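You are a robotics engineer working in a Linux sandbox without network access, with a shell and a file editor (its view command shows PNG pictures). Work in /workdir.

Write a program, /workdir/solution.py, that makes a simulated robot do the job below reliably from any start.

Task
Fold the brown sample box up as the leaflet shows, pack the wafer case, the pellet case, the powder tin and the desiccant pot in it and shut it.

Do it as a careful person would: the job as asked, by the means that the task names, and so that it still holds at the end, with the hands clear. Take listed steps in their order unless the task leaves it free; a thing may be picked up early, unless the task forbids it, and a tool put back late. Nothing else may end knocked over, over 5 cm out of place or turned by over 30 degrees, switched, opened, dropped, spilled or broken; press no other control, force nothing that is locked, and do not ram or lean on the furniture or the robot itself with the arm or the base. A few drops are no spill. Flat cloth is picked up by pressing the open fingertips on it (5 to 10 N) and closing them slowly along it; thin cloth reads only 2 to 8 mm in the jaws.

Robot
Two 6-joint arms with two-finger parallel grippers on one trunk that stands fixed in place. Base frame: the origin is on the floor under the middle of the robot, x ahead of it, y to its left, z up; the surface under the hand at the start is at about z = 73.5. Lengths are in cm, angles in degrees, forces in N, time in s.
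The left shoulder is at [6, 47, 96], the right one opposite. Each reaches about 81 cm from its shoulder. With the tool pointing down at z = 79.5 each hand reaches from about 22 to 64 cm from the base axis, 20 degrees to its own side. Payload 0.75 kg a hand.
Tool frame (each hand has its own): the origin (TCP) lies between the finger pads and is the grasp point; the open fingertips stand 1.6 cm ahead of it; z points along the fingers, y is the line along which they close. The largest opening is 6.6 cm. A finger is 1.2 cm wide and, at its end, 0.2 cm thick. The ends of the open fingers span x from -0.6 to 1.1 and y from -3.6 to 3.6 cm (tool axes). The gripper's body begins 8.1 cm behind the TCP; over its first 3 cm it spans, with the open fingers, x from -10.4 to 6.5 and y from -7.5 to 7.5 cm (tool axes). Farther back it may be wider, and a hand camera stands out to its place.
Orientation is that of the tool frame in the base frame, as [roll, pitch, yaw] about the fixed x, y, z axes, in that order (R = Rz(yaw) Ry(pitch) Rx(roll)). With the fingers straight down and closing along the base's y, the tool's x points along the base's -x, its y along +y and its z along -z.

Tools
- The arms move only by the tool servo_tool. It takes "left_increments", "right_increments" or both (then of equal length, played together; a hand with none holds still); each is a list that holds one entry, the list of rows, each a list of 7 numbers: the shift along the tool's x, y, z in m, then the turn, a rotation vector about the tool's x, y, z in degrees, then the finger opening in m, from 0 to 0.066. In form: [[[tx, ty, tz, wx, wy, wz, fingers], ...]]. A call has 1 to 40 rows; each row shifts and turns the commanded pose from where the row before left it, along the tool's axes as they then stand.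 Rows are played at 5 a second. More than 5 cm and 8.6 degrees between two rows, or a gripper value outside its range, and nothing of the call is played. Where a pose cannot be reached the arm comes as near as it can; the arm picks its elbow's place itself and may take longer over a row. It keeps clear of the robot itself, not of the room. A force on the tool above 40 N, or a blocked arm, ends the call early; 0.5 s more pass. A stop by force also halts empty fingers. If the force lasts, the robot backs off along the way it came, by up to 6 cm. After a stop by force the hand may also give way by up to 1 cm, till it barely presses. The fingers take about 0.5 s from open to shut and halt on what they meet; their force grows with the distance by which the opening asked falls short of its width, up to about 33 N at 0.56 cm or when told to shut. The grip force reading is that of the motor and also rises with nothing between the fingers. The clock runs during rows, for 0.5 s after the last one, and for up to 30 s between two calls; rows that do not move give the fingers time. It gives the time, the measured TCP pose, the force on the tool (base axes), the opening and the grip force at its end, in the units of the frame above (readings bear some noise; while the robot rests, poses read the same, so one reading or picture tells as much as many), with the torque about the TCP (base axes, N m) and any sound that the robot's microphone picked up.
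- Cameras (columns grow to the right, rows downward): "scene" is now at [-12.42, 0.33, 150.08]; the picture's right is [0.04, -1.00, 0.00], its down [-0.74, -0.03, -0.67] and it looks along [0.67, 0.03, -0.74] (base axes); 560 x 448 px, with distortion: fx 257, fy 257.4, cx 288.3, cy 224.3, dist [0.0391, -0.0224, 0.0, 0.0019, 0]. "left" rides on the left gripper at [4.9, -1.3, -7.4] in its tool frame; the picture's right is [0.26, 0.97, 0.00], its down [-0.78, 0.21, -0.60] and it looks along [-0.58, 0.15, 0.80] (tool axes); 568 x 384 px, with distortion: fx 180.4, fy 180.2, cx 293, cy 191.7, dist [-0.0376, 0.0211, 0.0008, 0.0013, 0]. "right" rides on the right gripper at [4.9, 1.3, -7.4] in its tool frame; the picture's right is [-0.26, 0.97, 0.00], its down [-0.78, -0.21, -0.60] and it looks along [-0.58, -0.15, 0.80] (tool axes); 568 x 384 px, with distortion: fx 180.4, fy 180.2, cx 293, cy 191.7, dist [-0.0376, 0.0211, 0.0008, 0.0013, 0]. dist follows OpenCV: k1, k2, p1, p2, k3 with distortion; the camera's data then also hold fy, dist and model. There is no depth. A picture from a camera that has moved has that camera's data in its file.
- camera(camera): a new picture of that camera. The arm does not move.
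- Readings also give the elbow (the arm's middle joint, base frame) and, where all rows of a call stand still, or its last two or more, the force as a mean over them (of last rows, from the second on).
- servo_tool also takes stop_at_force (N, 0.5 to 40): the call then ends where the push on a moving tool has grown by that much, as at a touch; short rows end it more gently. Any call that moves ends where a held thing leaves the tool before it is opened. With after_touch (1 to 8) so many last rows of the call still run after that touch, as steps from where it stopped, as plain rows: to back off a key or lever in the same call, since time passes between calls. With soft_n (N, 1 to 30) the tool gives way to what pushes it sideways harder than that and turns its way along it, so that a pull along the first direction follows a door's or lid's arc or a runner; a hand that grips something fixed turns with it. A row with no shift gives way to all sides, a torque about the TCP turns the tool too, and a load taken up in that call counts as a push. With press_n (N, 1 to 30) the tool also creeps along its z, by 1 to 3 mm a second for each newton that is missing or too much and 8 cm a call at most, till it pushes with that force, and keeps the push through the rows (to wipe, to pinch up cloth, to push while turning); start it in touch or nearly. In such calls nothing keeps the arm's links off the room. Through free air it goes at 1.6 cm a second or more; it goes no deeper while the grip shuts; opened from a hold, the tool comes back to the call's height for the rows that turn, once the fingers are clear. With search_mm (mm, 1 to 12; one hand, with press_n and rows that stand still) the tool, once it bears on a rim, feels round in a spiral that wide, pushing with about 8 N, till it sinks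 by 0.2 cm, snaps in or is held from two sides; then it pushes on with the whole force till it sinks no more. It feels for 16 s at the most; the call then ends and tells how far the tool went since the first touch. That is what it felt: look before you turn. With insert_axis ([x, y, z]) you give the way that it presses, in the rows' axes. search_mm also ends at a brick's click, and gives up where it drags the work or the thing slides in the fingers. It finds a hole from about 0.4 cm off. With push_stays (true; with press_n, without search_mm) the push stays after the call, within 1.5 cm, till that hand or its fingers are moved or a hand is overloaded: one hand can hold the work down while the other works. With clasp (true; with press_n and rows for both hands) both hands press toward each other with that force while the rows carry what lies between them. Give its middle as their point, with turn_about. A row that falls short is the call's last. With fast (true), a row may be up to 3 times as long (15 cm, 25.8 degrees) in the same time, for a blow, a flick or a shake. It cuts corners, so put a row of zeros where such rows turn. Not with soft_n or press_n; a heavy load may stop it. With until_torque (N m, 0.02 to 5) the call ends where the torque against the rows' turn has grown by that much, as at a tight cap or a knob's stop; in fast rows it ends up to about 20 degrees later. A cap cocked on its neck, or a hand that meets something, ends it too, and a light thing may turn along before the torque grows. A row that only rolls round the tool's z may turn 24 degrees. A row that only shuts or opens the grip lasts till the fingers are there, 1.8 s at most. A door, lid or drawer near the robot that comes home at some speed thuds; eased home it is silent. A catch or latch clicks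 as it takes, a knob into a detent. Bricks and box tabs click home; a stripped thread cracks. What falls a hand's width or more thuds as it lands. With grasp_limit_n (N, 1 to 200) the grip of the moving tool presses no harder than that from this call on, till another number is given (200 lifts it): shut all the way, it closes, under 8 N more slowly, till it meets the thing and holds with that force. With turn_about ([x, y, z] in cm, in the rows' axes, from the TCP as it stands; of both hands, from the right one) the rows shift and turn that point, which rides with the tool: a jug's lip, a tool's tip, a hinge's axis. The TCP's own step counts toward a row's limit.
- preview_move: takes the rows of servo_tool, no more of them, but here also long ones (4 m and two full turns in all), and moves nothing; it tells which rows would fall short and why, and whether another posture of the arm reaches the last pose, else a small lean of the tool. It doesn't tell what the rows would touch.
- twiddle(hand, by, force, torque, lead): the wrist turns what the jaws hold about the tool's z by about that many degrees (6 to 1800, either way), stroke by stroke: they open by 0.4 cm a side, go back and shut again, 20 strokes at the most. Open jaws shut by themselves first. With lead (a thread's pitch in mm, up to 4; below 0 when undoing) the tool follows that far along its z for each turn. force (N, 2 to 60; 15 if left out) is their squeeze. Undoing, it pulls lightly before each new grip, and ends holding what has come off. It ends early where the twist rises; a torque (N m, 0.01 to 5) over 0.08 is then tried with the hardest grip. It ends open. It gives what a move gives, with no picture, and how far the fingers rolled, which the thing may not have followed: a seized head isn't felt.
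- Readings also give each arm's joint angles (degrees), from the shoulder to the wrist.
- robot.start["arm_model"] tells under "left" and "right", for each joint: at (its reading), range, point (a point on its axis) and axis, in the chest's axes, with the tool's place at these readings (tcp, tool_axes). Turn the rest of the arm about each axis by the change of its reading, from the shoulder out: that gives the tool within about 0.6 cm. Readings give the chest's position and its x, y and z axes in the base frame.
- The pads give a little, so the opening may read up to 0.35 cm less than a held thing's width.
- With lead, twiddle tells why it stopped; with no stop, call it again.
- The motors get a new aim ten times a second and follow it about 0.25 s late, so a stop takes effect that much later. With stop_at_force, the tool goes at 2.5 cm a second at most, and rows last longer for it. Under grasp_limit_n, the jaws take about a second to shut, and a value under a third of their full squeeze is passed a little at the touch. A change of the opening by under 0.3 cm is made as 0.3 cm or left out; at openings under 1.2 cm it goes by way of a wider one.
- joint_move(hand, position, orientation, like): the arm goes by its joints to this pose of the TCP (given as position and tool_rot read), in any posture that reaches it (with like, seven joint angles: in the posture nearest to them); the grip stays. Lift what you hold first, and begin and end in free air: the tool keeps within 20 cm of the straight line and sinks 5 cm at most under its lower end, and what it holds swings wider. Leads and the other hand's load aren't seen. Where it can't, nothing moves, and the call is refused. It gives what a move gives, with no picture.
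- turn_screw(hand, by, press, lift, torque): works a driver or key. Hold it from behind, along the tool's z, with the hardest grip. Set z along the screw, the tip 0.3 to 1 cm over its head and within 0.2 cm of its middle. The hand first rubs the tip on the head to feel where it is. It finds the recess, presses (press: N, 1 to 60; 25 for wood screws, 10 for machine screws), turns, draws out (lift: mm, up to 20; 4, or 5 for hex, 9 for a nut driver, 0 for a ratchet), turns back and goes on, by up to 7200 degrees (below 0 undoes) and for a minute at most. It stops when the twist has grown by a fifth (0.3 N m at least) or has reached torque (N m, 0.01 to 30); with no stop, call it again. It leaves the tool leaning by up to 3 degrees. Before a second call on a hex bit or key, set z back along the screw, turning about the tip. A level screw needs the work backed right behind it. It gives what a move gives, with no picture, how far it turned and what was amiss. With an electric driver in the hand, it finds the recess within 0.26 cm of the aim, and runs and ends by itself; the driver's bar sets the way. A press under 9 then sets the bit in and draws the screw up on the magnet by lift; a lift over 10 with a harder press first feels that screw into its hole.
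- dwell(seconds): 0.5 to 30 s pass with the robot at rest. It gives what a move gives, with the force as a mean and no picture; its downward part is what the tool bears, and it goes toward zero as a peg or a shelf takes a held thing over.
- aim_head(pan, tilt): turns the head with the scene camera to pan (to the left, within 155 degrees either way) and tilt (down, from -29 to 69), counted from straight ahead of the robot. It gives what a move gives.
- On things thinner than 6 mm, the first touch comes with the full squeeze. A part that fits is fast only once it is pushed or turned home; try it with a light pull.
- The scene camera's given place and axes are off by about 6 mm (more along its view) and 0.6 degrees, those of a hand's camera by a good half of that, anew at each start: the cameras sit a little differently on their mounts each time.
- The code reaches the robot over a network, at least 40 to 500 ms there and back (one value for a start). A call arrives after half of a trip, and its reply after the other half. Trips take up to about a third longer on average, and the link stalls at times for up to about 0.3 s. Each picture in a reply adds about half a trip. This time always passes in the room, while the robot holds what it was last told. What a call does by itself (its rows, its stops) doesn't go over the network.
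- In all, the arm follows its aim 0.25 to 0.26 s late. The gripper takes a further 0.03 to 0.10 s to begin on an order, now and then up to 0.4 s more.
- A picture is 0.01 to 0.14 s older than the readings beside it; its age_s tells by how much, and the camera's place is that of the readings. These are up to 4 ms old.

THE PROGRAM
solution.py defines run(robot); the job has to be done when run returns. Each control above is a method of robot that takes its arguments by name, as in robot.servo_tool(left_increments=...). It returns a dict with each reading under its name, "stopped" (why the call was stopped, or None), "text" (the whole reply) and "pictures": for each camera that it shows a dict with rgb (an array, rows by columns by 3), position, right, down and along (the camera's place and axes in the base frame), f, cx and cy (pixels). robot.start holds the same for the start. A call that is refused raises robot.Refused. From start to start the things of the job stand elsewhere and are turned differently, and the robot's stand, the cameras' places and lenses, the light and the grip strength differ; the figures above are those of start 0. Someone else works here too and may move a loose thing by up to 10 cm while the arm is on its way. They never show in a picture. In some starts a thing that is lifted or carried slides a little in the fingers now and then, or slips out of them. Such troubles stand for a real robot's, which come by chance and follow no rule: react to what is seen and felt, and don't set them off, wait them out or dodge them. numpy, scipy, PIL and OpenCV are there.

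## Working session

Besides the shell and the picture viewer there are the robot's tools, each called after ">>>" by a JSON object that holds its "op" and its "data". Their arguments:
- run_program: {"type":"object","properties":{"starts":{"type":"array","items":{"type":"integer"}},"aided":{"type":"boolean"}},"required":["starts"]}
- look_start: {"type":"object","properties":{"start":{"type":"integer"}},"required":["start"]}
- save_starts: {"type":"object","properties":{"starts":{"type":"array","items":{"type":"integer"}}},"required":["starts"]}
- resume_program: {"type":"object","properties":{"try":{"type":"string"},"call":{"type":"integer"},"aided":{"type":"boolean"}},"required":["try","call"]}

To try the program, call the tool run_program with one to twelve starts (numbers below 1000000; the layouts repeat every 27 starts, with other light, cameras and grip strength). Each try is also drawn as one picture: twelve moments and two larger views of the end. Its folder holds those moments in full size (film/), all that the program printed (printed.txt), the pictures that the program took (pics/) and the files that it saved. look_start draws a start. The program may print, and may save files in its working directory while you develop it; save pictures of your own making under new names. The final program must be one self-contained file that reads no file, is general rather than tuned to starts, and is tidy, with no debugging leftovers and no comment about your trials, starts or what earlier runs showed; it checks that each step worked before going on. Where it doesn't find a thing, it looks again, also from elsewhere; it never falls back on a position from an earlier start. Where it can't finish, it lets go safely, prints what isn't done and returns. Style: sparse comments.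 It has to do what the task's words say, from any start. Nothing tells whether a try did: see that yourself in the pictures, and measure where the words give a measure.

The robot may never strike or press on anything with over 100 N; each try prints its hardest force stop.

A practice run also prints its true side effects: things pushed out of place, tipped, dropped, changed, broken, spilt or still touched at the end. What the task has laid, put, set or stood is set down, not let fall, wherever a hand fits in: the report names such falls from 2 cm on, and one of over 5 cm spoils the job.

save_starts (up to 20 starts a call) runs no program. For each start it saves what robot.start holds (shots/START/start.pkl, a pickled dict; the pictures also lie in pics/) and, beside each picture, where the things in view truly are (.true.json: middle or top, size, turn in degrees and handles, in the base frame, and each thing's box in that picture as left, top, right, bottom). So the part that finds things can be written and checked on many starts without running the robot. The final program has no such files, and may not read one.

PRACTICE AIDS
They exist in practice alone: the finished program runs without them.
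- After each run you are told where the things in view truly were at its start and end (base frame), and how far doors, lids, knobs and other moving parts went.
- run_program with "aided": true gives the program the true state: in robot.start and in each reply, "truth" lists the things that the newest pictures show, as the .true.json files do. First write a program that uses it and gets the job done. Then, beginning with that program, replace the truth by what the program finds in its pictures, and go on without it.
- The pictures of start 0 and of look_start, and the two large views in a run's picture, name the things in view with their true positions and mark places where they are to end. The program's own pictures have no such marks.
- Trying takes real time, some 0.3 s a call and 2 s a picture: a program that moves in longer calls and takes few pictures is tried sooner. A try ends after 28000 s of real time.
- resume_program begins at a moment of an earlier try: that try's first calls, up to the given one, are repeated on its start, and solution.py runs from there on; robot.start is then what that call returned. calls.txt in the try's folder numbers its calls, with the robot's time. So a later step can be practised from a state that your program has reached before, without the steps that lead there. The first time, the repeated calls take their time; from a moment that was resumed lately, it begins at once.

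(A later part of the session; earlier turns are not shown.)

View /workdir/v/a.jpg

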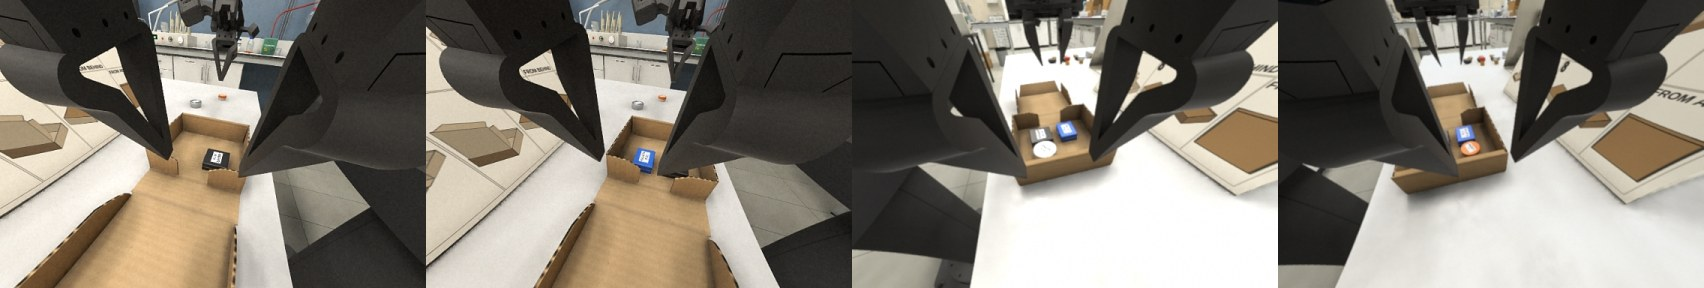

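```bash
cd /workdir && ls -la && wc -l *.py && cat core.py
```

```text
total 1396
drwxr-xr-x  8 agent agent   4096 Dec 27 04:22 .
drwxr-xr-x 22 root  root    4096 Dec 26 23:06 ..
drwxr-xr-x  2 agent agent   4096 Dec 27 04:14 __pycache__
-rw-r--r--  1 agent agent   1180 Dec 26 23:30 armfit.py
-rw-r--r--  1 agent agent   1258 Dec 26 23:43 ba.pkl
-rw-r--r--  1 agent agent   5610 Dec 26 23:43 ba.py
-rw-r--r--  1 agent agent 361165 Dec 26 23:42 cal1.pkl
-rw-r--r--  1 agent agent   1474 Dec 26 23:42 cal1.py
-rw-r--r--  1 agent agent   2056 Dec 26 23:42 cal2.py
-rw-r--r--  1 agent agent 322487 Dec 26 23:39 calib.pkl
-rw-r--r--  1 agent agent 322487 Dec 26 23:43 calib2.pkl
-rw-r--r--  1 agent agent   1210 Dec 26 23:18 cam.py
-rw-r--r--  1 agent agent   9484 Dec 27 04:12 core.py
-rw-r--r--  1 agent agent   8526 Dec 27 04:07 core_ctx6.py
-rw-r--r--  1 agent agent   5259 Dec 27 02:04 dev.py
-rw-r--r--  1 agent agent   1963 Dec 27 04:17 dev0.py
-rw-r--r--  1 agent agent   5259 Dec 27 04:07 dev_ctx6.py
-rw-r--r--  1 agent agent   2695 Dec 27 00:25 e.py
-rw-r--r--  1 agent agent   1873 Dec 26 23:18 exp1.py
-rw-r--r--  1 agent agent   2104 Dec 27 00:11 exp10.py
-rw-r--r--  1 agent agent   2577 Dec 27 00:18 exp11.py
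-rw-r--r--  1 agent agent    925 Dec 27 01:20 exp12.py
-rw-r--r--  1 agent agent    776 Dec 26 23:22 exp2.py
-rw-r--r--  1 agent agent   1228 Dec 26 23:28 exp3.py
-rw-r--r--  1 agent agent   1190 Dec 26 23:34 exp4.py
-rw-r--r--  1 agent agent    723 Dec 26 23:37 exp5.py
-rw-r--r--  1 agent agent   1060 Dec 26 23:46 exp6.py
-rw-r--r--  1 agent agent   1250 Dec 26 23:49 exp7.py
-rw-r--r--  1 agent agent   1826 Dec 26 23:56 exp8.py
-rw-r--r--  1 agent agent   2024 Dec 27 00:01 exp9.py
-rw-r--r--  1 agent agent  14787 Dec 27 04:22 eye.py
-rw-r--r--  1 agent agent    165 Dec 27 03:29 f.sh
-rw-r--r--  1 agent agent   2142 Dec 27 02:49 feas.py
-rw-r--r--  1 agent agent   3113 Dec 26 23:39 fit0.py
-rw-r--r--  1 agent agent  20898 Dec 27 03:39 fold.py
-rw-r--r--  1 agent agent  20898 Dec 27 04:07 fold_ctx6.py
-rw-r--r--  1 agent agent    663 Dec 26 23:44 fr1.py
-rw-r--r--  1 agent agent   1390 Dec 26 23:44 fr2.py
-rw-r--r--  1 agent agent   4615 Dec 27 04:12 geo.py
-rwxr-xr-x  1 agent agent    252 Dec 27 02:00 gf.sh
-rw-r--r--  1 agent agent    962 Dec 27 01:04 grid.py
-rw-r--r--  1 agent agent   2151 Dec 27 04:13 job0.py
-rw-r--r--  1 agent agent   2227 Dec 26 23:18 kin.py
-rw-r--r--  1 agent agent    715 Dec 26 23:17 kin0.py
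-rw-r--r--  1 agent agent    776 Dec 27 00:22 lay.py
-rwxr-xr-x  1 agent agent     89 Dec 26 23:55 lg.sh
-rw-r--r--  1 agent agent   2226 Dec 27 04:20 lib.py
-rw-r--r--  1 agent agent   3532 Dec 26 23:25 lib0.py
-rw-r--r--  1 agent agent    597 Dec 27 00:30 mk.py
-rwxr-xr-x  1 agent agent     98 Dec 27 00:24 mk.sh
-rw-r--r--  1 agent agent   2196 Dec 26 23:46 mock.py
-rw-r--r--  1 agent agent   1136 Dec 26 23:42 mosaic.py
drwxr-xr-x  2 agent agent   4096 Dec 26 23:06 pics
-rw-r--r--  1 agent agent   1134 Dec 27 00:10 plot.py
-rw-r--r--  1 agent agent   2207 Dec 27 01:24 pv.py
-rw-r--r--  1 agent agent    864 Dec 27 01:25 pv2.py
drwxr-xr-x 50 agent agent   4096 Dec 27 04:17 runs
-rw-r--r--  1 agent agent   1487 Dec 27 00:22 shape.py
-rw-r--r--  1 agent agent    890 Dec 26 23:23 sheet.py
drwxr-xr-x 29 agent agent   4096 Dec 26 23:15 shots
-rw-r--r--  1 agent agent  14404 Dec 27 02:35 sim.py
-rw-r--r--  1 agent agent  28955 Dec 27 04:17 solution.py
drwxr-xr-x  3 agent agent   4096 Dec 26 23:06 start0
-rw-r--r--  1 agent agent   1328 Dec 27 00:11 stiff.py
-rw-r--r--  1 agent agent    945 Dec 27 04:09 t1.py
-rw-r--r--  1 agent agent    363 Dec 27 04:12 t2.py
-rw-r--r--  1 agent agent    404 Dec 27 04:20 t3.py
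-rw-r--r--  1 agent agent   1423 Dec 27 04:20 t4.py
-rw-r--r--  1 agent agent    928 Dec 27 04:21 t5.py
-rw-r--r--  1 agent agent    978 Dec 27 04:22 t6.py
-rwxr-xr-x  1 agent agent    188 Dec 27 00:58 tr.sh
-rwxr-xr-x  1 agent agent    241 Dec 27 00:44 two.sh
drwxr-xr-x  2 agent agent   4096 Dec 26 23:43 v
    29 armfit.py
    76 ba.py
    29 cal1.py
    34 cal2.py
    22 cam.py
   244 core.py
   223 core_ctx6.py
    85 dev.py
    36 dev0.py
    85 dev_ctx6.py
    43 e.py
    41 exp1.py
    40 exp10.py
    42 exp11.py
    18 exp12.py
    22 exp2.py
    28 exp3.py
    27 exp4.py
    12 exp5.py
    19 exp6.py
    26 exp7.py
    32 exp8.py
    36 exp9.py
   267 eye.py
    42 feas.py
    52 fit0.py
   384 fold.py
   384 fold_ctx6.py
    14 fr1.py
    28 fr2.py
    99 geo.py
    14 grid.py
    46 job0.py
    48 kin.py
    16 kin0.py
    11 lay.py
    35 lib.py
    62 lib0.py
    12 mk.py
    36 mock.py
    17 mosaic.py
    17 plot.py
    34 pv.py
    13 pv2.py
    20 shape.py
    18 sheet.py
   154 sim.py
   624 solution.py
    31 stiff.py
    14 t1.py
     5 t2.py
     8 t3.py
    19 t4.py
    12 t5.py
    17 t6.py
  3802 total
import copy

import cv2
import numpy as np
from scipy.linalg import block_diag
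from scipy.spatial.transform import Rotation

TABLE = 73.5
UP = np.array([0., 0., 1.])
TIP = np.array([.3, 0., 1.6])


def unit(v):
    v = np.asarray(v, float)
    return v / np.linalg.norm(v, axis=-1, keepdims=True)


def turn(axis, degrees=None):
    """Rotation about an axis, or by a rotation vector in degrees."""
    v = np.asarray(axis, float) if degrees is None else unit(axis) * degrees
    return cv2.Rodrigues(np.radians(v))[0]


def rx(a):
    return turn([a, 0, 0])


def ry(a):
    return turn([0, a, 0])


def rz(a):
    return turn([0, 0, a])


def rotvec(R):
    return Rotation.from_matrix(R).as_rotvec(degrees=True)


def sin(a):
    return np.sin(np.radians(a))


def cos(a):
    return np.cos(np.radians(a))


def atan2(y, x):
    return np.degrees(np.arctan2(y, x))


def wrap(a):
    return (a + 180) % 360 - 180


def hand(across, tilt, side, lean):
    """Tool axes that close along `across`, tilted that way, with the camera on `side` and leaning there."""
    z = -(cos(lean) * (sin(tilt) * across + cos(tilt) * UP) + sin(lean) * side)
    x = unit(side - z * (z @ side))
    return np.array([x, np.cross(z, x), z]).T


def finger(R, towards, gap):
    """The tip of the finger that lies `towards` a direction, in tool axes."""
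    return TIP + [0, np.sign(R[:, 1] @ towards) * gap / 2, 0]


DOWN = np.diag([-1., 1., -1.])


class Failed(Exception):
    pass


# ---------------------------------------------------------------- arms

LOW = np.array([-175, -104, 14, -175, 13, -175.])
HIGH = np.array([175, 70, 178, 175, 126, 175.])
STIFFNESS = np.array([1.35, 5.5, 5.5, 1.15, 2.5, 0.2])      # N m per degree
SAG = np.array([0, 0.6, 0.2, 0, 0.2, 0])
DEAD_BAND = np.array([0.03, 0.62, 0.4, 0.25, 0.28, 0.1])
UPPER_ARM, FOREARM, HAND = np.array([5.955, 0, 30]), 30., 19.97
TRUNK = 25.      # an upright hand has to stay ahead of this
LEANS = np.array([[0, 0, 0]] + [[a * cos(b), a * sin(b), 0] for a in range(2, 41, 2) for b in range(0, 360, 30)])


class Arm:
    """One arm. `error` holds its joint offsets, camera mount and base offset, as seen by its camera."""

    def __init__(self, name, reading):
        self.name = name
        self.sign = -1 if name == 'left' else 1
        self.shoulder = np.array([6., -47. * self.sign, 96.])
        self.error = np.zeros(18)
        self.read(reading)
        self.gap = 6.6
        self.sent = (np.array(reading[name + '_position']) + [0, 0, .4], DOWN)
        self.aim, self.pull, self.slack = self.q.copy(), self.q.copy(), np.zeros(6)
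        self.push = np.zeros(3)

    def read(self, reading):
        n = self.name
        self.read_pose = (np.array(reading[n + '_position'], float),
                          Rotation.from_euler('xyz', reading[n + '_tool_rot'], degrees=True).as_matrix())
        self.q = np.array(reading[n + '_joint angles'], float)[[0, 1, 3, 4, 5, 6]]
        self.force = np.array(reading[n + '_contact_force'], float)
        self.opening, self.grip = reading[n + '_finger_gap'], reading[n + '_grasp_force']

    def halted(self):
        self.sent, self.aim, self.pull = self.read_pose, self.q.copy(), self.q.copy()
        self.slack, self.push = np.zeros(6), np.zeros(3)

    def chain(self, q):
        """Nominal TCP place and axes, and each joint's axis and a point on it."""
        s = self.sign
        R1 = rz(s * q[0])
        R2 = R1 @ ry(q[1])
        R3 = R2 @ ry(q[2])
        R4 = R3 @ rz(s * q[3])
        R5 = R4 @ ry(q[4])
        elbow = self.shoulder + R2 @ UPPER_ARM
        wrist = elbow + FOREARM * R3[:, 2]
        axes = np.array([s * UP, R1[:, 1], R1[:, 1], s * R3[:, 2], R4[:, 1], s * R5[:, 2]])
        points = np.array([self.shoulder, self.shoulder, elbow, wrist, wrist, wrist])
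        return wrist + HAND * R5[:, 2], R5 @ rz(s * q[5]), axes, points

    def place(self, q, error=None):
        """True TCP place and axes at these joint readings."""
        e = self.error if error is None else error
        p, R = self.chain(q + e[:6])[:2]
        B = turn(e[15:])
        return self.shoulder + e[12:15] + B @ (p - self.shoulder), B @ R

    def joints(self, p, R, near):
        """Joint readings that put the TCP there, in the posture nearest to `near`; None if out of reach."""
        e, s = self.error, self.sign
        B = turn(e[15:]).T
        R = B @ R
        w = B @ (p - self.shoulder - e[12:15]) - HAND * R[:, 2]
        upper = np.linalg.norm(UPPER_ARM)
        c = (w @ w - upper ** 2 - FOREARM ** 2) / (2 * upper * FOREARM)
        if abs(c) > 1:
            return None
        bend, kink, waist = np.degrees(np.arccos(c)), atan2(UPPER_ARM[0], UPPER_ARM[2]), atan2(w[1], w[0])
        q1 = atan2(np.hypot(w[0], w[1]), w[2]) - atan2(FOREARM * sin(bend), upper + FOREARM * c) - kink
        M = (rz(waist) @ ry(q1 + bend + kink)).T @ R
        q3, q4 = s * atan2(M[1, 2], M[0, 2]), np.degrees(np.arccos(np.clip(M[2, 2], -1, 1)))
        q5 = s * atan2(M[2, 1], -M[2, 0])
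        options = np.array([[s * waist, q1, bend + kink, q3, q4, q5],
                            [s * waist, q1, bend + kink, q3 + 180, -q4, q5 + 180]]) - e[:6]
        options = near + wrap(options - near)
        return options[np.abs(options - near)[:, 3:5].sum(1).argmin()]

    def reach(self, p, R, point=TIP, give=16):
        """Joints that bring a point of the hand to p, with its axes at most `give` degrees from R; or None."""
        for lean in LEANS[np.linalg.norm(LEANS, axis=1) <= give + .1]:
            S = turn(lean) @ R
            q = self.joints(p - S @ point, S, self.aim)
            if q is not None and (LOW < q).all() and (q < HIGH).all():
                tcp, axes = self.chain(q)[:2]
                if tcp[0] > TRUNK + 9.5 * max(axes[0, 2], 0):
                    return q

    def tip(self, point=TIP):
        p, R = self.place(self.q)
        return p + R @ point

    def aimed(self, point=TIP):
        p, R = self.place(self.aim)
        return p + R @ point, R

    def row(self, q, push, gap, point):
        """Rows that take the joints to q and bear with `push`, allowing for their give and friction."""
        p, R, axes, points = self.chain(q)
        pull = q + (np.cross(axes, p + R @ point - points) @ push) / 100 / STIFFNESS
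        self.slack = np.clip(self.slack + (pull - self.pull) / .15, -1, 1)
        self.aim, self.pull, self.push, self.gap = q, pull, push, gap
        p, R = self.chain(pull - SAG + DEAD_BAND * self.slack)[:2]
        p0, R0 = self.sent
        self.sent = (p, R)
        w = rotvec(R0.T @ R)
        n = int(max(np.linalg.norm(p - p0) / 4.95, np.linalg.norm(w) / 8.55)) + 1
        return [[*((R0 @ turn(w * i / n)).T @ (p - p0) / n / 100), *(w / n), gap / 100] for i in range(n)]

    def rows(self, ways):
        def solve(p, R):
            q = self.reach(p, R, way.point, way.give)
            if q is None:
                raise Failed('the %s hand cannot reach %s' % (self.name, p.round()))
            return q
        out = []
        for way in ways:
            p0, R0 = self.aimed(way.point)
            p1 = p0 if way.p is None else np.asarray(way.p, float)
            w = rotvec(R0.T @ self.place(solve(p1, R0 if way.R is None else way.R))[1])
            f0, f1 = self.push, np.zeros(3) if way.push is None else np.asarray(way.push, float)
            g0, g1 = self.gap, self.gap if way.gap is None else float(np.clip(way.gap, 0, 6.6))
            n = int(max(np.linalg.norm(p1 - p0) / way.step, np.linalg.norm(w) / 7.5, way.rows - .5)) + 1
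            for k in np.arange(1, n + 1) / n:
                gap = g0 + (g1 - g0) * k
                if k < 1 and min(abs(gap - self.gap), abs(gap - g1)) < .31:
                    gap = self.gap
                out += self.row(solve(p0 + (p1 - p0) * k, R0 @ turn(w * k)), f0 + (f1 - f0) * k, gap, way.point)
        return [[float(x) for x in r] for r in out]


class Way:
    """A waypoint for a point of the hand; `step` is in cm per row, `push` the force to bear with."""

    def __init__(self, p=None, R=None, gap=None, push=None, step=3.5, rows=1, point=TIP, give=16):
        self.p, self.R, self.gap, self.push = p, R, gap, push
        self.step, self.rows, self.point, self.give = step, rows, np.asarray(point, float), give


class Body:
    def __init__(self, robot):
        self.robot = robot
        self.arms = self.left, self.right = Arm('left', robot.start), Arm('right', robot.start)
        self.clicks = 0

    def read(self, reply):
        for arm in self.arms:
            arm.read(reply)
        self.clicks += reply['text'].partition('heard:')[2].split('\n')[0].count('click')

    def move(self, *plans, **options):
        """Plays (arm, waypoints) pairs together."""
        planned = {arm: copy.copy(arm) for arm, _ in plans}
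        rows = {arm: planned[arm].rows(ways) for arm, ways in plans}
        n = max(map(len, rows.values()))
        for arm, r in rows.items():
            vars(arm).update(vars(planned[arm]))
            r += [[0., 0., 0., 0., 0., 0., arm.gap / 100]] * (n - len(r))
        for i in range(0, n, 40):
            reply = self.robot.servo_tool(**{a.name + '_increments': [r[i:i + 40]] for a, r in rows.items()}, **options)
            self.read(reply)
            self.note(reply, rows)
            if reply['stopped']:
                for arm in rows:
                    arm.halted()
                raise Failed('a move was stopped')

    def note(self, reply, rows):
        pass
```

```bash
cd /workdir && cat geo.py && cat eye.py
```

```text
# ---------------------------------------------------------------- the box

CARD = .25


def panels():
    """Each panel's parent, crease (a point and the axis that folds it up) and outline in the flat blank.

    u runs across the blank, v from the front wall towards the lid."""
    def both(half):
        return half + [(-u, v) for u, v in half[::-1]]
    out = {'base': (None, None, None, both([(8.1, -7.68), (8.1, 7.63)]))}
    for name, parent, v, half in (('front', 'base', -7.68, [(8.22, -7.68), (8.22, -12.5)]),
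                                  ('top', 'front', -12.5, [(7.91, -12.5), (7.87, -13.2)]),
                                  ('inner', 'top', -13.2, [(7.87, -13.2), (7.6, -17.8)]),
                                  ('back', 'base', 7.63, [(8.12, 7.63), (8.12, 12.4)]),
                                  ('lid', 'back', 12.4, [(7.88, 12.4), (7.88, 26.7)]),
                                  ('flap', 'lid', 26.7, [(7.25, 26.7), (6.05, 30.68)])):
        out[name] = (parent, (0, v), (np.sign(v), 0), both(half))
    for s, n in ((-1, 'near '), (1, 'far ')):
        for name, parent, point, axis, outline in (
                ('side', 'base', (8.1, 0), (0, -s), [(8.1, -7.3), (12.95, -7.3), (12.95, 7.22), (8.1, 7.22)]),
                ('front ear', n + 'side', (0, -7.35), (-1, 0),
                 [(8.5, -7.35), (8.5, -13.37), (11.8, -13.37), (12.77, -11.35), (12.77, -7.35)]),
                ('back ear', n + 'side', (0, 7.3), (1, 0),
                 [(8.5, 7.3), (12.77, 7.3), (12.77, 10.75), (11.8, 12.8), (8.5, 12.8)]),
                ('wing', 'lid', (7.75, 0), (0, -s), [(7.8, 13.0), (8.7, 13.28), (9.75, 14.13), (10.65, 15.37),
                                                     (11.7, 17.4), (11.7, 24.5), (7.8, 26.03)])):
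            out[n + name] = (parent, (s * point[0], point[1]), axis, [(s * u, v) for u, v in outline])
    return out


PANELS = panels()
CREASES = list(PANELS)[1:]


class Box:
    """Where the box is and how far its creases are folded. `lid` is 1 with the lid to the left, else -1."""

    def __init__(self, x, y, yaw, lid, angle=None):
        self.pose, self.lid = np.array([x, y, yaw], float), lid
        self.angle = dict(angle or dict.fromkeys(CREASES, 0.))

    @property
    def axes(self):
        return rz(self.pose[2]) * [1, self.lid, 1]

    def at(self, u, v, h=0.):
        return np.array([*self.pose[:2], TABLE]) + self.axes @ [u, v, h]

    def frames(self, **angles):
        """For each panel, the axes and origin that take its part of the flat blank into the room."""
        out = {'base': (self.axes, self.at(0, 0, CARD / 2))}
        for name in CREASES:
            parent, point, axis, _ = PANELS[name]
            (R, origin), fold = out[parent], turn([*axis, 0], angles.get(name, self.angle[name]))
            out[name] = R @ fold, origin + R @ (np.eye(3) - fold) @ [*point, 0]
        return out

    def on(self, panel, points, **angles):
        """Where points (u, v, height over the card's middle) of the flat blank go with their panel."""
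        R, origin = self.frames(**angles)[panel]
        return np.asarray(points, float) @ R.T + origin

    def corners(self):
        return np.vstack([np.array(PANELS[n][3]) @ R.T[:2] + origin for n, (R, origin) in self.frames().items()])

    def hides(self, eye, rays, panels=PANELS, **angles):
        """Which of the rays from `eye` meet one of the panels."""
        hit, frames = np.zeros(len(rays), bool), self.frames(**angles)
        for name in panels:
            R, origin = frames[name]
            corners = np.array(PANELS[name][3]) @ R.T[:2] + origin - eye
            walls = np.cross(corners, np.roll(corners, 1, 0))
            hit |= (walls * np.sign(walls @ corners.mean(0))[:, None] @ rays.T > 0).all(0)
        return hit


def lineage(name):
    """The creases that carry a panel."""
    return [] if name == 'base' else [name] + lineage(PANELS[name][0])


def rim():
    """Points along the edges of all panels, the directions of those edges, and whose they are."""
    out = []
    for i, (_, _, _, outline) in enumerate(PANELS.values()):
        outline = np.c_[outline, np.zeros(len(outline))]
        for a, b in zip(outline, np.roll(outline, 1, 0)):
            length = np.linalg.norm(b - a)
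            for s in np.linspace(.4, length - .4, int(length / .6)) if length > 1.2 else ():
                out.append((a + unit(b - a) * s, unit(b - a), outline.mean(0), i))
    return map(np.array, zip(*out))


RIM, RIM_ALONG, RIM_MIDDLE, RIM_PANEL = rim()
CARRIES = np.array([[crease in lineage(name) for crease in CREASES] for name in PANELS])


# ---------------------------------------------------------------- seeing the box

class Head:
    """Carries the scene camera; its `error` is laid out like an arm's."""
    name, q = 'scene', None

    def __init__(self):
        self.error = np.zeros(18)

    def place(self, q, error=None):
        return np.zeros(3), np.eye(3)


class View:
    """A picture, sorted into card (1), bare surroundings (-1) and what the dark robot may hide (0)."""

    def __init__(self, picture, holder):
        self.holder, self.q = holder, holder.q
        self.lens = np.array([[picture['f'], 0, picture['cx']], [0, picture.get('fy', picture['f']), picture['cy']], [0, 0, 1.]])
        self.dist = np.array(picture.get('dist', [0] * 5), float)
        p, R = holder.place(self.q, np.zeros(18))
        axes = Rotation.from_matrix(np.array([picture[k] for k in ('right', 'down', 'along')]).T).as_matrix()
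        self.mount = R.T @ (picture['position'] - p), R.T @ axes
        rgb = cv2.GaussianBlur(picture['rgb'].astype(np.float32), (0, 0), .7)
        bright = rgb[rgb.mean(2) >= .75 * np.percentile(rgb.mean(2), 92)] + 1
        warmth = bright[:, 0] / bright[:, 2]
        self.rgb = rgb / np.median(bright[warmth < 1.12 * np.percentile(warmth, 20)], 0)
        red, blue = self.rgb[..., 0], self.rgb[..., 2]
        self.brown = red - blue
        card = (self.brown > .115 * (red + blue)) & (self.brown > .07)
        self.sort = np.where(card, 1., np.where(self.rgb.mean(2) > .5, -1., 0.)).astype(np.float32)
        self.aim()

    def pose(self, error):
        p, R = self.holder.place(self.q, error)
        return p + R @ (self.mount[0] + error[6:9]), R @ turn(error[9:12]) @ self.mount[1]

    def aim(self):
        self.eye, self.axes = self.pose(self.holder.error)

    def project(self, points):
        x, y, z = np.moveaxis((np.asarray(points) - self.eye) @ self.axes, -1, 0)
        x, y = (np.clip(a / np.maximum(z, 1e-3), -3, 3) for a in (x, y))
        k1, k2, p1, p2, k3 = self.dist
        r = x * x + y * y
        k = 1 + (k1 * r + k2 * r * r + k3 * r ** 3) * (r < 5)
        x, y = x * k + 2 * p1 * x * y + p2 * (r + 2 * x * x), y * k + 2 * p2 * x * y + p1 * (r + 2 * y * y)
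        return np.stack([x, y], -1) * self.lens.diagonal()[:2] + self.lens[:2, 2]

    def rays(self, pixels):
        flat = cv2.undistortPoints(np.asarray(pixels, float).reshape(-1, 1, 2), self.lens, self.dist)[:, 0]
        return np.c_[flat, np.ones(len(flat))] @ self.axes.T

    @staticmethod
    def sample(image, pixels):
        return cv2.remap(image, pixels.astype(np.float32), None, cv2.INTER_LINEAR)

    def plan(self, centre, half, scale):
        """The picture laid on the level plane through `centre`, and where each of its pixels lies."""
        x, y = np.meshgrid(*[np.arange(-h, h + scale / 2, scale) for h in half], indexing='ij')
        spots = np.stack([x, y, 0 * x], -1) + centre
        return self.sample(self.rgb, self.project(spots)), spots

    def grid(self, centre, radius=36):
        """Rays towards the surroundings of a point, and the signed area of card that each one sees."""
        scale = np.linalg.norm(centre - self.eye) / self.lens[0, 0]
        step = int(np.clip(.6 / scale, 2, 6))
        v, u = np.mgrid[:self.sort.shape[0]:step, :self.sort.shape[1]:step].reshape(2, -1)
        rays, sort = unit(self.rays(np.c_[u, v])), self.sort[v, u]
        near = (np.linalg.norm(np.cross(rays, centre - self.eye), axis=1) < radius) & (sort != 0)
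        return rays[near], sort[near] * (step * scale) ** 2

    def outline(self, box, radius):
        """Compares the box's outline with the picture, within `radius` cm.

        Gives how far the edge lies outside each point (pixels), the weight of that, how it changes with
        the box's pose and creases and with the camera's pose, and which points should have been seen."""
        frames = box.frames()
        R, origin = (np.array(a)[RIM_PANEL] for a in zip(*frames.values()))
        points, along, middle = (np.einsum('nij,nj->ni', R, a) for a in (RIM, RIM_ALONG, RIM_MIDDLE))
        out = unit(np.cross(points + origin - self.eye, along))
        out *= np.sign(np.sum(out * (points - middle), 1))[:, None]
        points += origin + R[:, :, 2] * CARD / 2 * np.sign(np.sum(out * R[:, :, 2], 1))[:, None]
        pixels = self.project(points)
        keep = ((pixels > 5) & (pixels < np.array(self.sort.shape[::-1]) - 6)).all(1)
        keep &= ~box.hides(self.eye, points + .15 * out - self.eye) & ~box.hides(self.eye, points + .6 * out - self.eye)
        if not keep.any():
            return None
        points, along, out, pixels, panel = (a[keep] for a in (points, along, out, pixels, RIM_PANEL))
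        normal = unit((self.project(points + .01 * along) - pixels) @ [[0, 1], [-1, 0]])
        scale = np.sum((self.project(points + .01 * out) - pixels) * normal, 1) / .01
        normal, scale = normal * np.sign(scale)[:, None], np.abs(scale)
        span = np.maximum(radius * scale, 2)

        steps = np.linspace(-1, 1, 41)
        line = pixels[:, None] + (span[:, None] * steps)[..., None] * normal[:, None]
        width = np.maximum(span / 20, 1)[:, None, None] * normal[:, None]
        drop = self.sample(self.brown, line - width) - self.sample(self.brown, line + width)
        inside, outside = (self.sample(self.sort, line + k * (width + 2 * normal[:, None])) for k in (-1, 1))
        drop *= (inside > .3) & (outside < -.3)
        best = (drop * (1 - .5 * steps ** 2)).argmax(1)
        drop = np.maximum(drop - .7 * drop[np.arange(len(best)), best, None], 0) * (np.abs(np.arange(41) - best[:, None]) < 12)
        found = drop.max(1) > .012
        offset = span * (drop @ steps) / (drop.sum(1) + 1e-9)
        weight = found / (1 + (offset / np.maximum(span / 3, 1)) ** 2) / (1 + (.15 * scale) ** 2 + (span / 4) ** 2)

        pull = out * scale[:, None]
        by_box = [pull[:, 0], pull[:, 1], np.radians(np.cross(points - box.at(0, 0), pull)[:, 2])]
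        for name, carried in zip(CREASES, CARRIES[panel].T):
            (S, origin), (_, point, axis, _) = frames[name], PANELS[name]
            by_box.append(carried * np.radians(np.cross((points - origin) @ S - [*point, 0], pull @ S) @ [*axis, 0]))
        by_camera = -np.c_[pull, np.radians(np.cross(points - self.eye, pull))]
        due = (inside[:, 20] != 0) & (outside[:, 20] != 0)
        return offset, weight, np.array(by_box).T, by_camera, due, found & (np.abs(offset) < 1 + .25 * scale)

    def sensitivity(self):
        """How the camera's place and axes change with the errors of what holds it."""
        poses = [self.pose(self.holder.error + step) for step in np.eye(18) * .01]
        return np.array([[*(eye - self.eye), *rotvec(axes @ self.axes.T)] for eye, axes in poses]).T / .01


class Eyes:
    """Follows the box in the pictures, and learns the errors of the arms and cameras from the flat blank."""

    DOUBT = np.tile([1, 1, 1, 3, 3, 3, .35, .35, .35, .35, .35, .35, .5, .5, .5, .4, .4, .4], (3, 1))
    DOUBT[2, 6:12] = .7
    JITTER = np.array([.05, .05, .05, .1, .1, .1, .4])

    def __init__(self, body):
        self.robot, self.head = body.robot, Head()
        self.holders = [*body.arms, self.head]
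        self.knowledge = np.diag(self.DOUBT.ravel() ** -2)

    def take(self, *holders):
        return [View(self.robot.camera(camera=h.name)['pictures'][h.name], h) for h in holders]

    def fit(self, box, views, radii, learn=False):
        """Refines the box on its outline; gives the share of the outline that the pictures bear out."""
        n = 3 + len(CREASES)
        angles = np.array([box.angle[name] for name in CREASES])
        x = start = np.r_[box.pose, angles, np.ravel([h.error for h in self.holders])]
        prior = block_diag(np.diag(np.r_[5, 5, 10, np.where(angles == 0, 1e-3, 5)] ** -2),
                           self.knowledge * (1 if learn else 1e6))
        for radius in radii:
            H, g, seen = prior.copy(), prior @ (start - x), np.zeros(2)
            for view in views:
                compared = view.outline(box, radius)
                if compared is None:
                    continue
                offset, weight, by_box, by_camera, due, met = compared
                A = np.zeros((len(offset), len(x) + 1))
                A[:, :n], A[:, -1] = by_box, offset
                if learn:
                    first = n + 18 * self.holders.index(view.holder)
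                    A[:, first:first + 18] = by_camera @ view.sensitivity()
                C = np.c_[by_camera, np.ones(len(offset))] * self.JITTER
                WA, WC = A.T * weight, C.T * weight
                M = WA @ A - WA @ C @ np.linalg.solve(WC @ C + np.eye(7), WC @ A)
                H, g, seen = H + M[:-1, :-1], g + M[:-1, -1], seen + [(due & met).sum(), due.sum()]
            x = x + np.linalg.solve(H, g)
            box.pose = x[:3]
            box.angle.update(zip(CREASES, np.where(angles == 0, 0, x[3:n])))
            if learn:
                for holder, error in zip(self.holders, x[n:].reshape(3, 18)):
                    holder.error = error
                for view in views:
                    view.aim()
        if learn:
            self.knowledge = np.linalg.inv(np.linalg.inv(H)[n:, n:])
        self.spread = np.sqrt(np.linalg.inv(H).diagonal()[:n])
        return seen[0] / (seen[1] + 20)

    def sight_fingers(self, arm, views):
        """Refines a hand camera's mount from the ends of the open fingers, which are dark in all pictures."""
        view, light = views[0], np.max([v.rgb.mean(2) for v in views], 0)
        p, R = arm.place(view.q)
        x, z = np.meshgrid(np.arange(-.9, 1.6, .03), np.arange(-.5, 3.5, .03))
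        for y in -3.3, 3.3:
            dark = view.sample(light, view.project(p + np.stack([x, 0 * x + y, z], -1) @ R.T)) < .5
            end = z[dark].max(initial=0)
            if not .3 < end < 3.3:
                continue
            seen = np.array([x[dark & (z > end - .5)].mean(), y, end])
            ray = seen - R.T @ (view.eye - p)
            across = np.eye(3) - np.outer(unit(ray), unit(ray))
            H, first = np.zeros((3, 54)), 18 * self.holders.index(arm) + 6
            H[:, first:first + 6] = across @ np.c_[np.eye(3), np.radians(np.cross(np.eye(3), ray)).T] / .04
            self.knowledge = self.knowledge + H.T @ H
            change = np.linalg.solve(self.knowledge, H.T @ across @ (TIP + [0, y, 0] - seen) / .04)
            for holder, error in zip(self.holders, change.reshape(3, 18)):
                holder.error = holder.error + error
            view.aim()
            p, R = arm.place(view.q)

    def scan(self, box, views, name, angles):
        """Sets a crease to the one of these angles that covers the card in the pictures best."""
        moving = [n for n in PANELS if name in lineage(n)]
        score = -.02 * np.abs(angles - box.angle[name])
        for view in views:
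            rays, area = view.grid(box.at(0, 0))
            free = ~box.hides(view.eye, rays, set(PANELS) - set(moving))
            rays, area = rays[free], area[free]
            score += [area @ box.hides(view.eye, rays, moving, **{name: a}) for a in angles]
        box.angle[name] = angles[score.argmax()] or .1

    def search(self, view, angle=None, lids=(1, -1)):
        """Finds the box anywhere on the table in a scene picture."""
        rays, area = view.grid(np.array([45., 0, TABLE]), 62)
        spots = view.eye + rays * ((TABLE - view.eye[2]) / rays[:, 2:])
        count, labels, stats, _ = cv2.connectedComponentsWithStats((view.sort > 0).astype(np.uint8))
        pixel = view.project(spots).round().astype(int)
        blob = labels[pixel[:, 1], pixel[:, 0]] * (spots[:, 0] < 72)
        middle = spots[blob == 1 + np.bincount(blob, minlength=count + 1)[1:].argmax()].mean(0)

        def guess(yaw, lid):
            box = Box(*middle[:2], yaw, lid, angle)
            box.pose[:2] += (middle - spots[box.hides(view.eye, rays)].mean(0))[:2]
            return box

        def overlap(box):
            return area @ box.hides(view.eye, rays)
        boxes = [max((guess(yaw, lid) for yaw in range(-90, 90, 8)), key=overlap) for lid in lids]
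        share = {box: self.fit(box, [view], (3, 2, 1.2, .8)) for box in boxes}
        box = max(boxes, key=overlap)
        return box if share[box] > .6 else None


# ---------------------------------------------------------------- seeing the things to pack

# Length, width (none if round), height, and the top's lightness, redness and greenness with their leeway.
THINGS = {'wafer case': (4.6, 4.6, 1.8, (.42, 0, 0), (.28, .14, .1)),
          'pellet case': (4.8, 3.6, 1.8, (.62, -.5, -.08), (.35, .32, .2)),
          'powder tin': (4.4, None, 2., (.95, 0, 0), (.25, .12, .08)),
          'desiccant pot': (3.6, None, 2., (.8, .55, -.06), (.35, .36, .14))}
LABEL = np.array([.95, 0, 0])


def find_thing(view, name, centre, half, scale=.1):
    """The best match for a thing's top within `half` cm of `centre`: its place, its turn and how good it is."""
    length, width, height, colour, leeway = THINGS[name]
    image, spots = view.plan([*centre[:2], TABLE + height], np.add(half, 4), scale)
    grads = [cv2.Sobel(image, -1, dy, dx) / 8 / scale for dx, dy in ((1, 0), (0, 1))]
    xx, yy, xy = (np.sum(a * b, 2) for a, b in ((grads[0],) * 2, (grads[1],) * 2, grads))
    field = np.array([xx - yy, 2 * xy]) / (xx + yy + .06 ** 2)
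    tint = image @ np.array([[1 / 3, 1, -.5], [1 / 3, 0, 1], [1 / 3, -1, -.5]], np.float32)
    x, y = np.meshgrid(*[np.arange(-round(3.6 / scale), round(3.6 / scale) + 1) * scale] * 2, indexing='ij')
    within = (np.abs(spots[..., :2] - centre[:2]) <= half).all(2)
    best = (None, 0., 0.)
    for yaw in range(0, 90 if width == length else 180, 5) if width else [0]:
        if width:
            a, b = np.abs(x * cos(yaw) + y * sin(yaw)) - length / 2, np.abs(y * cos(yaw) - x * sin(yaw)) - width / 2
            depth, normal = -np.maximum(a, b), yaw + 90 * (b > a)
        else:
            depth, normal = length / 2 - np.hypot(x, y), atan2(y, x)
        edge = np.exp(-(depth / (1.1 * scale)) ** 2)
        shape = sum(cv2.filter2D(f, -1, edge * k(2 * normal) / edge.sum()) for f, k in zip(field, (cos, sin)))
        misfit = 0
        for zone, expected in ((np.abs(depth - .4) < .2, colour), (np.hypot(x, y) < .9, .8 * LABEL + .2 * np.array(colour)),
                               (np.abs(depth + .6) < .3, .6 * LABEL + .3 * np.array(colour))):
            misfit += np.sum(((cv2.filter2D(tint, -1, zone / zone.sum()) - expected) / leeway) ** 4, 2)
        score = within * shape / (1 + misfit / 2)
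        at = np.unravel_index(score.argmax(), score.shape)
        if score[at] > best[2]:
            best = spots[at], yaw, score[at]
    return best
```

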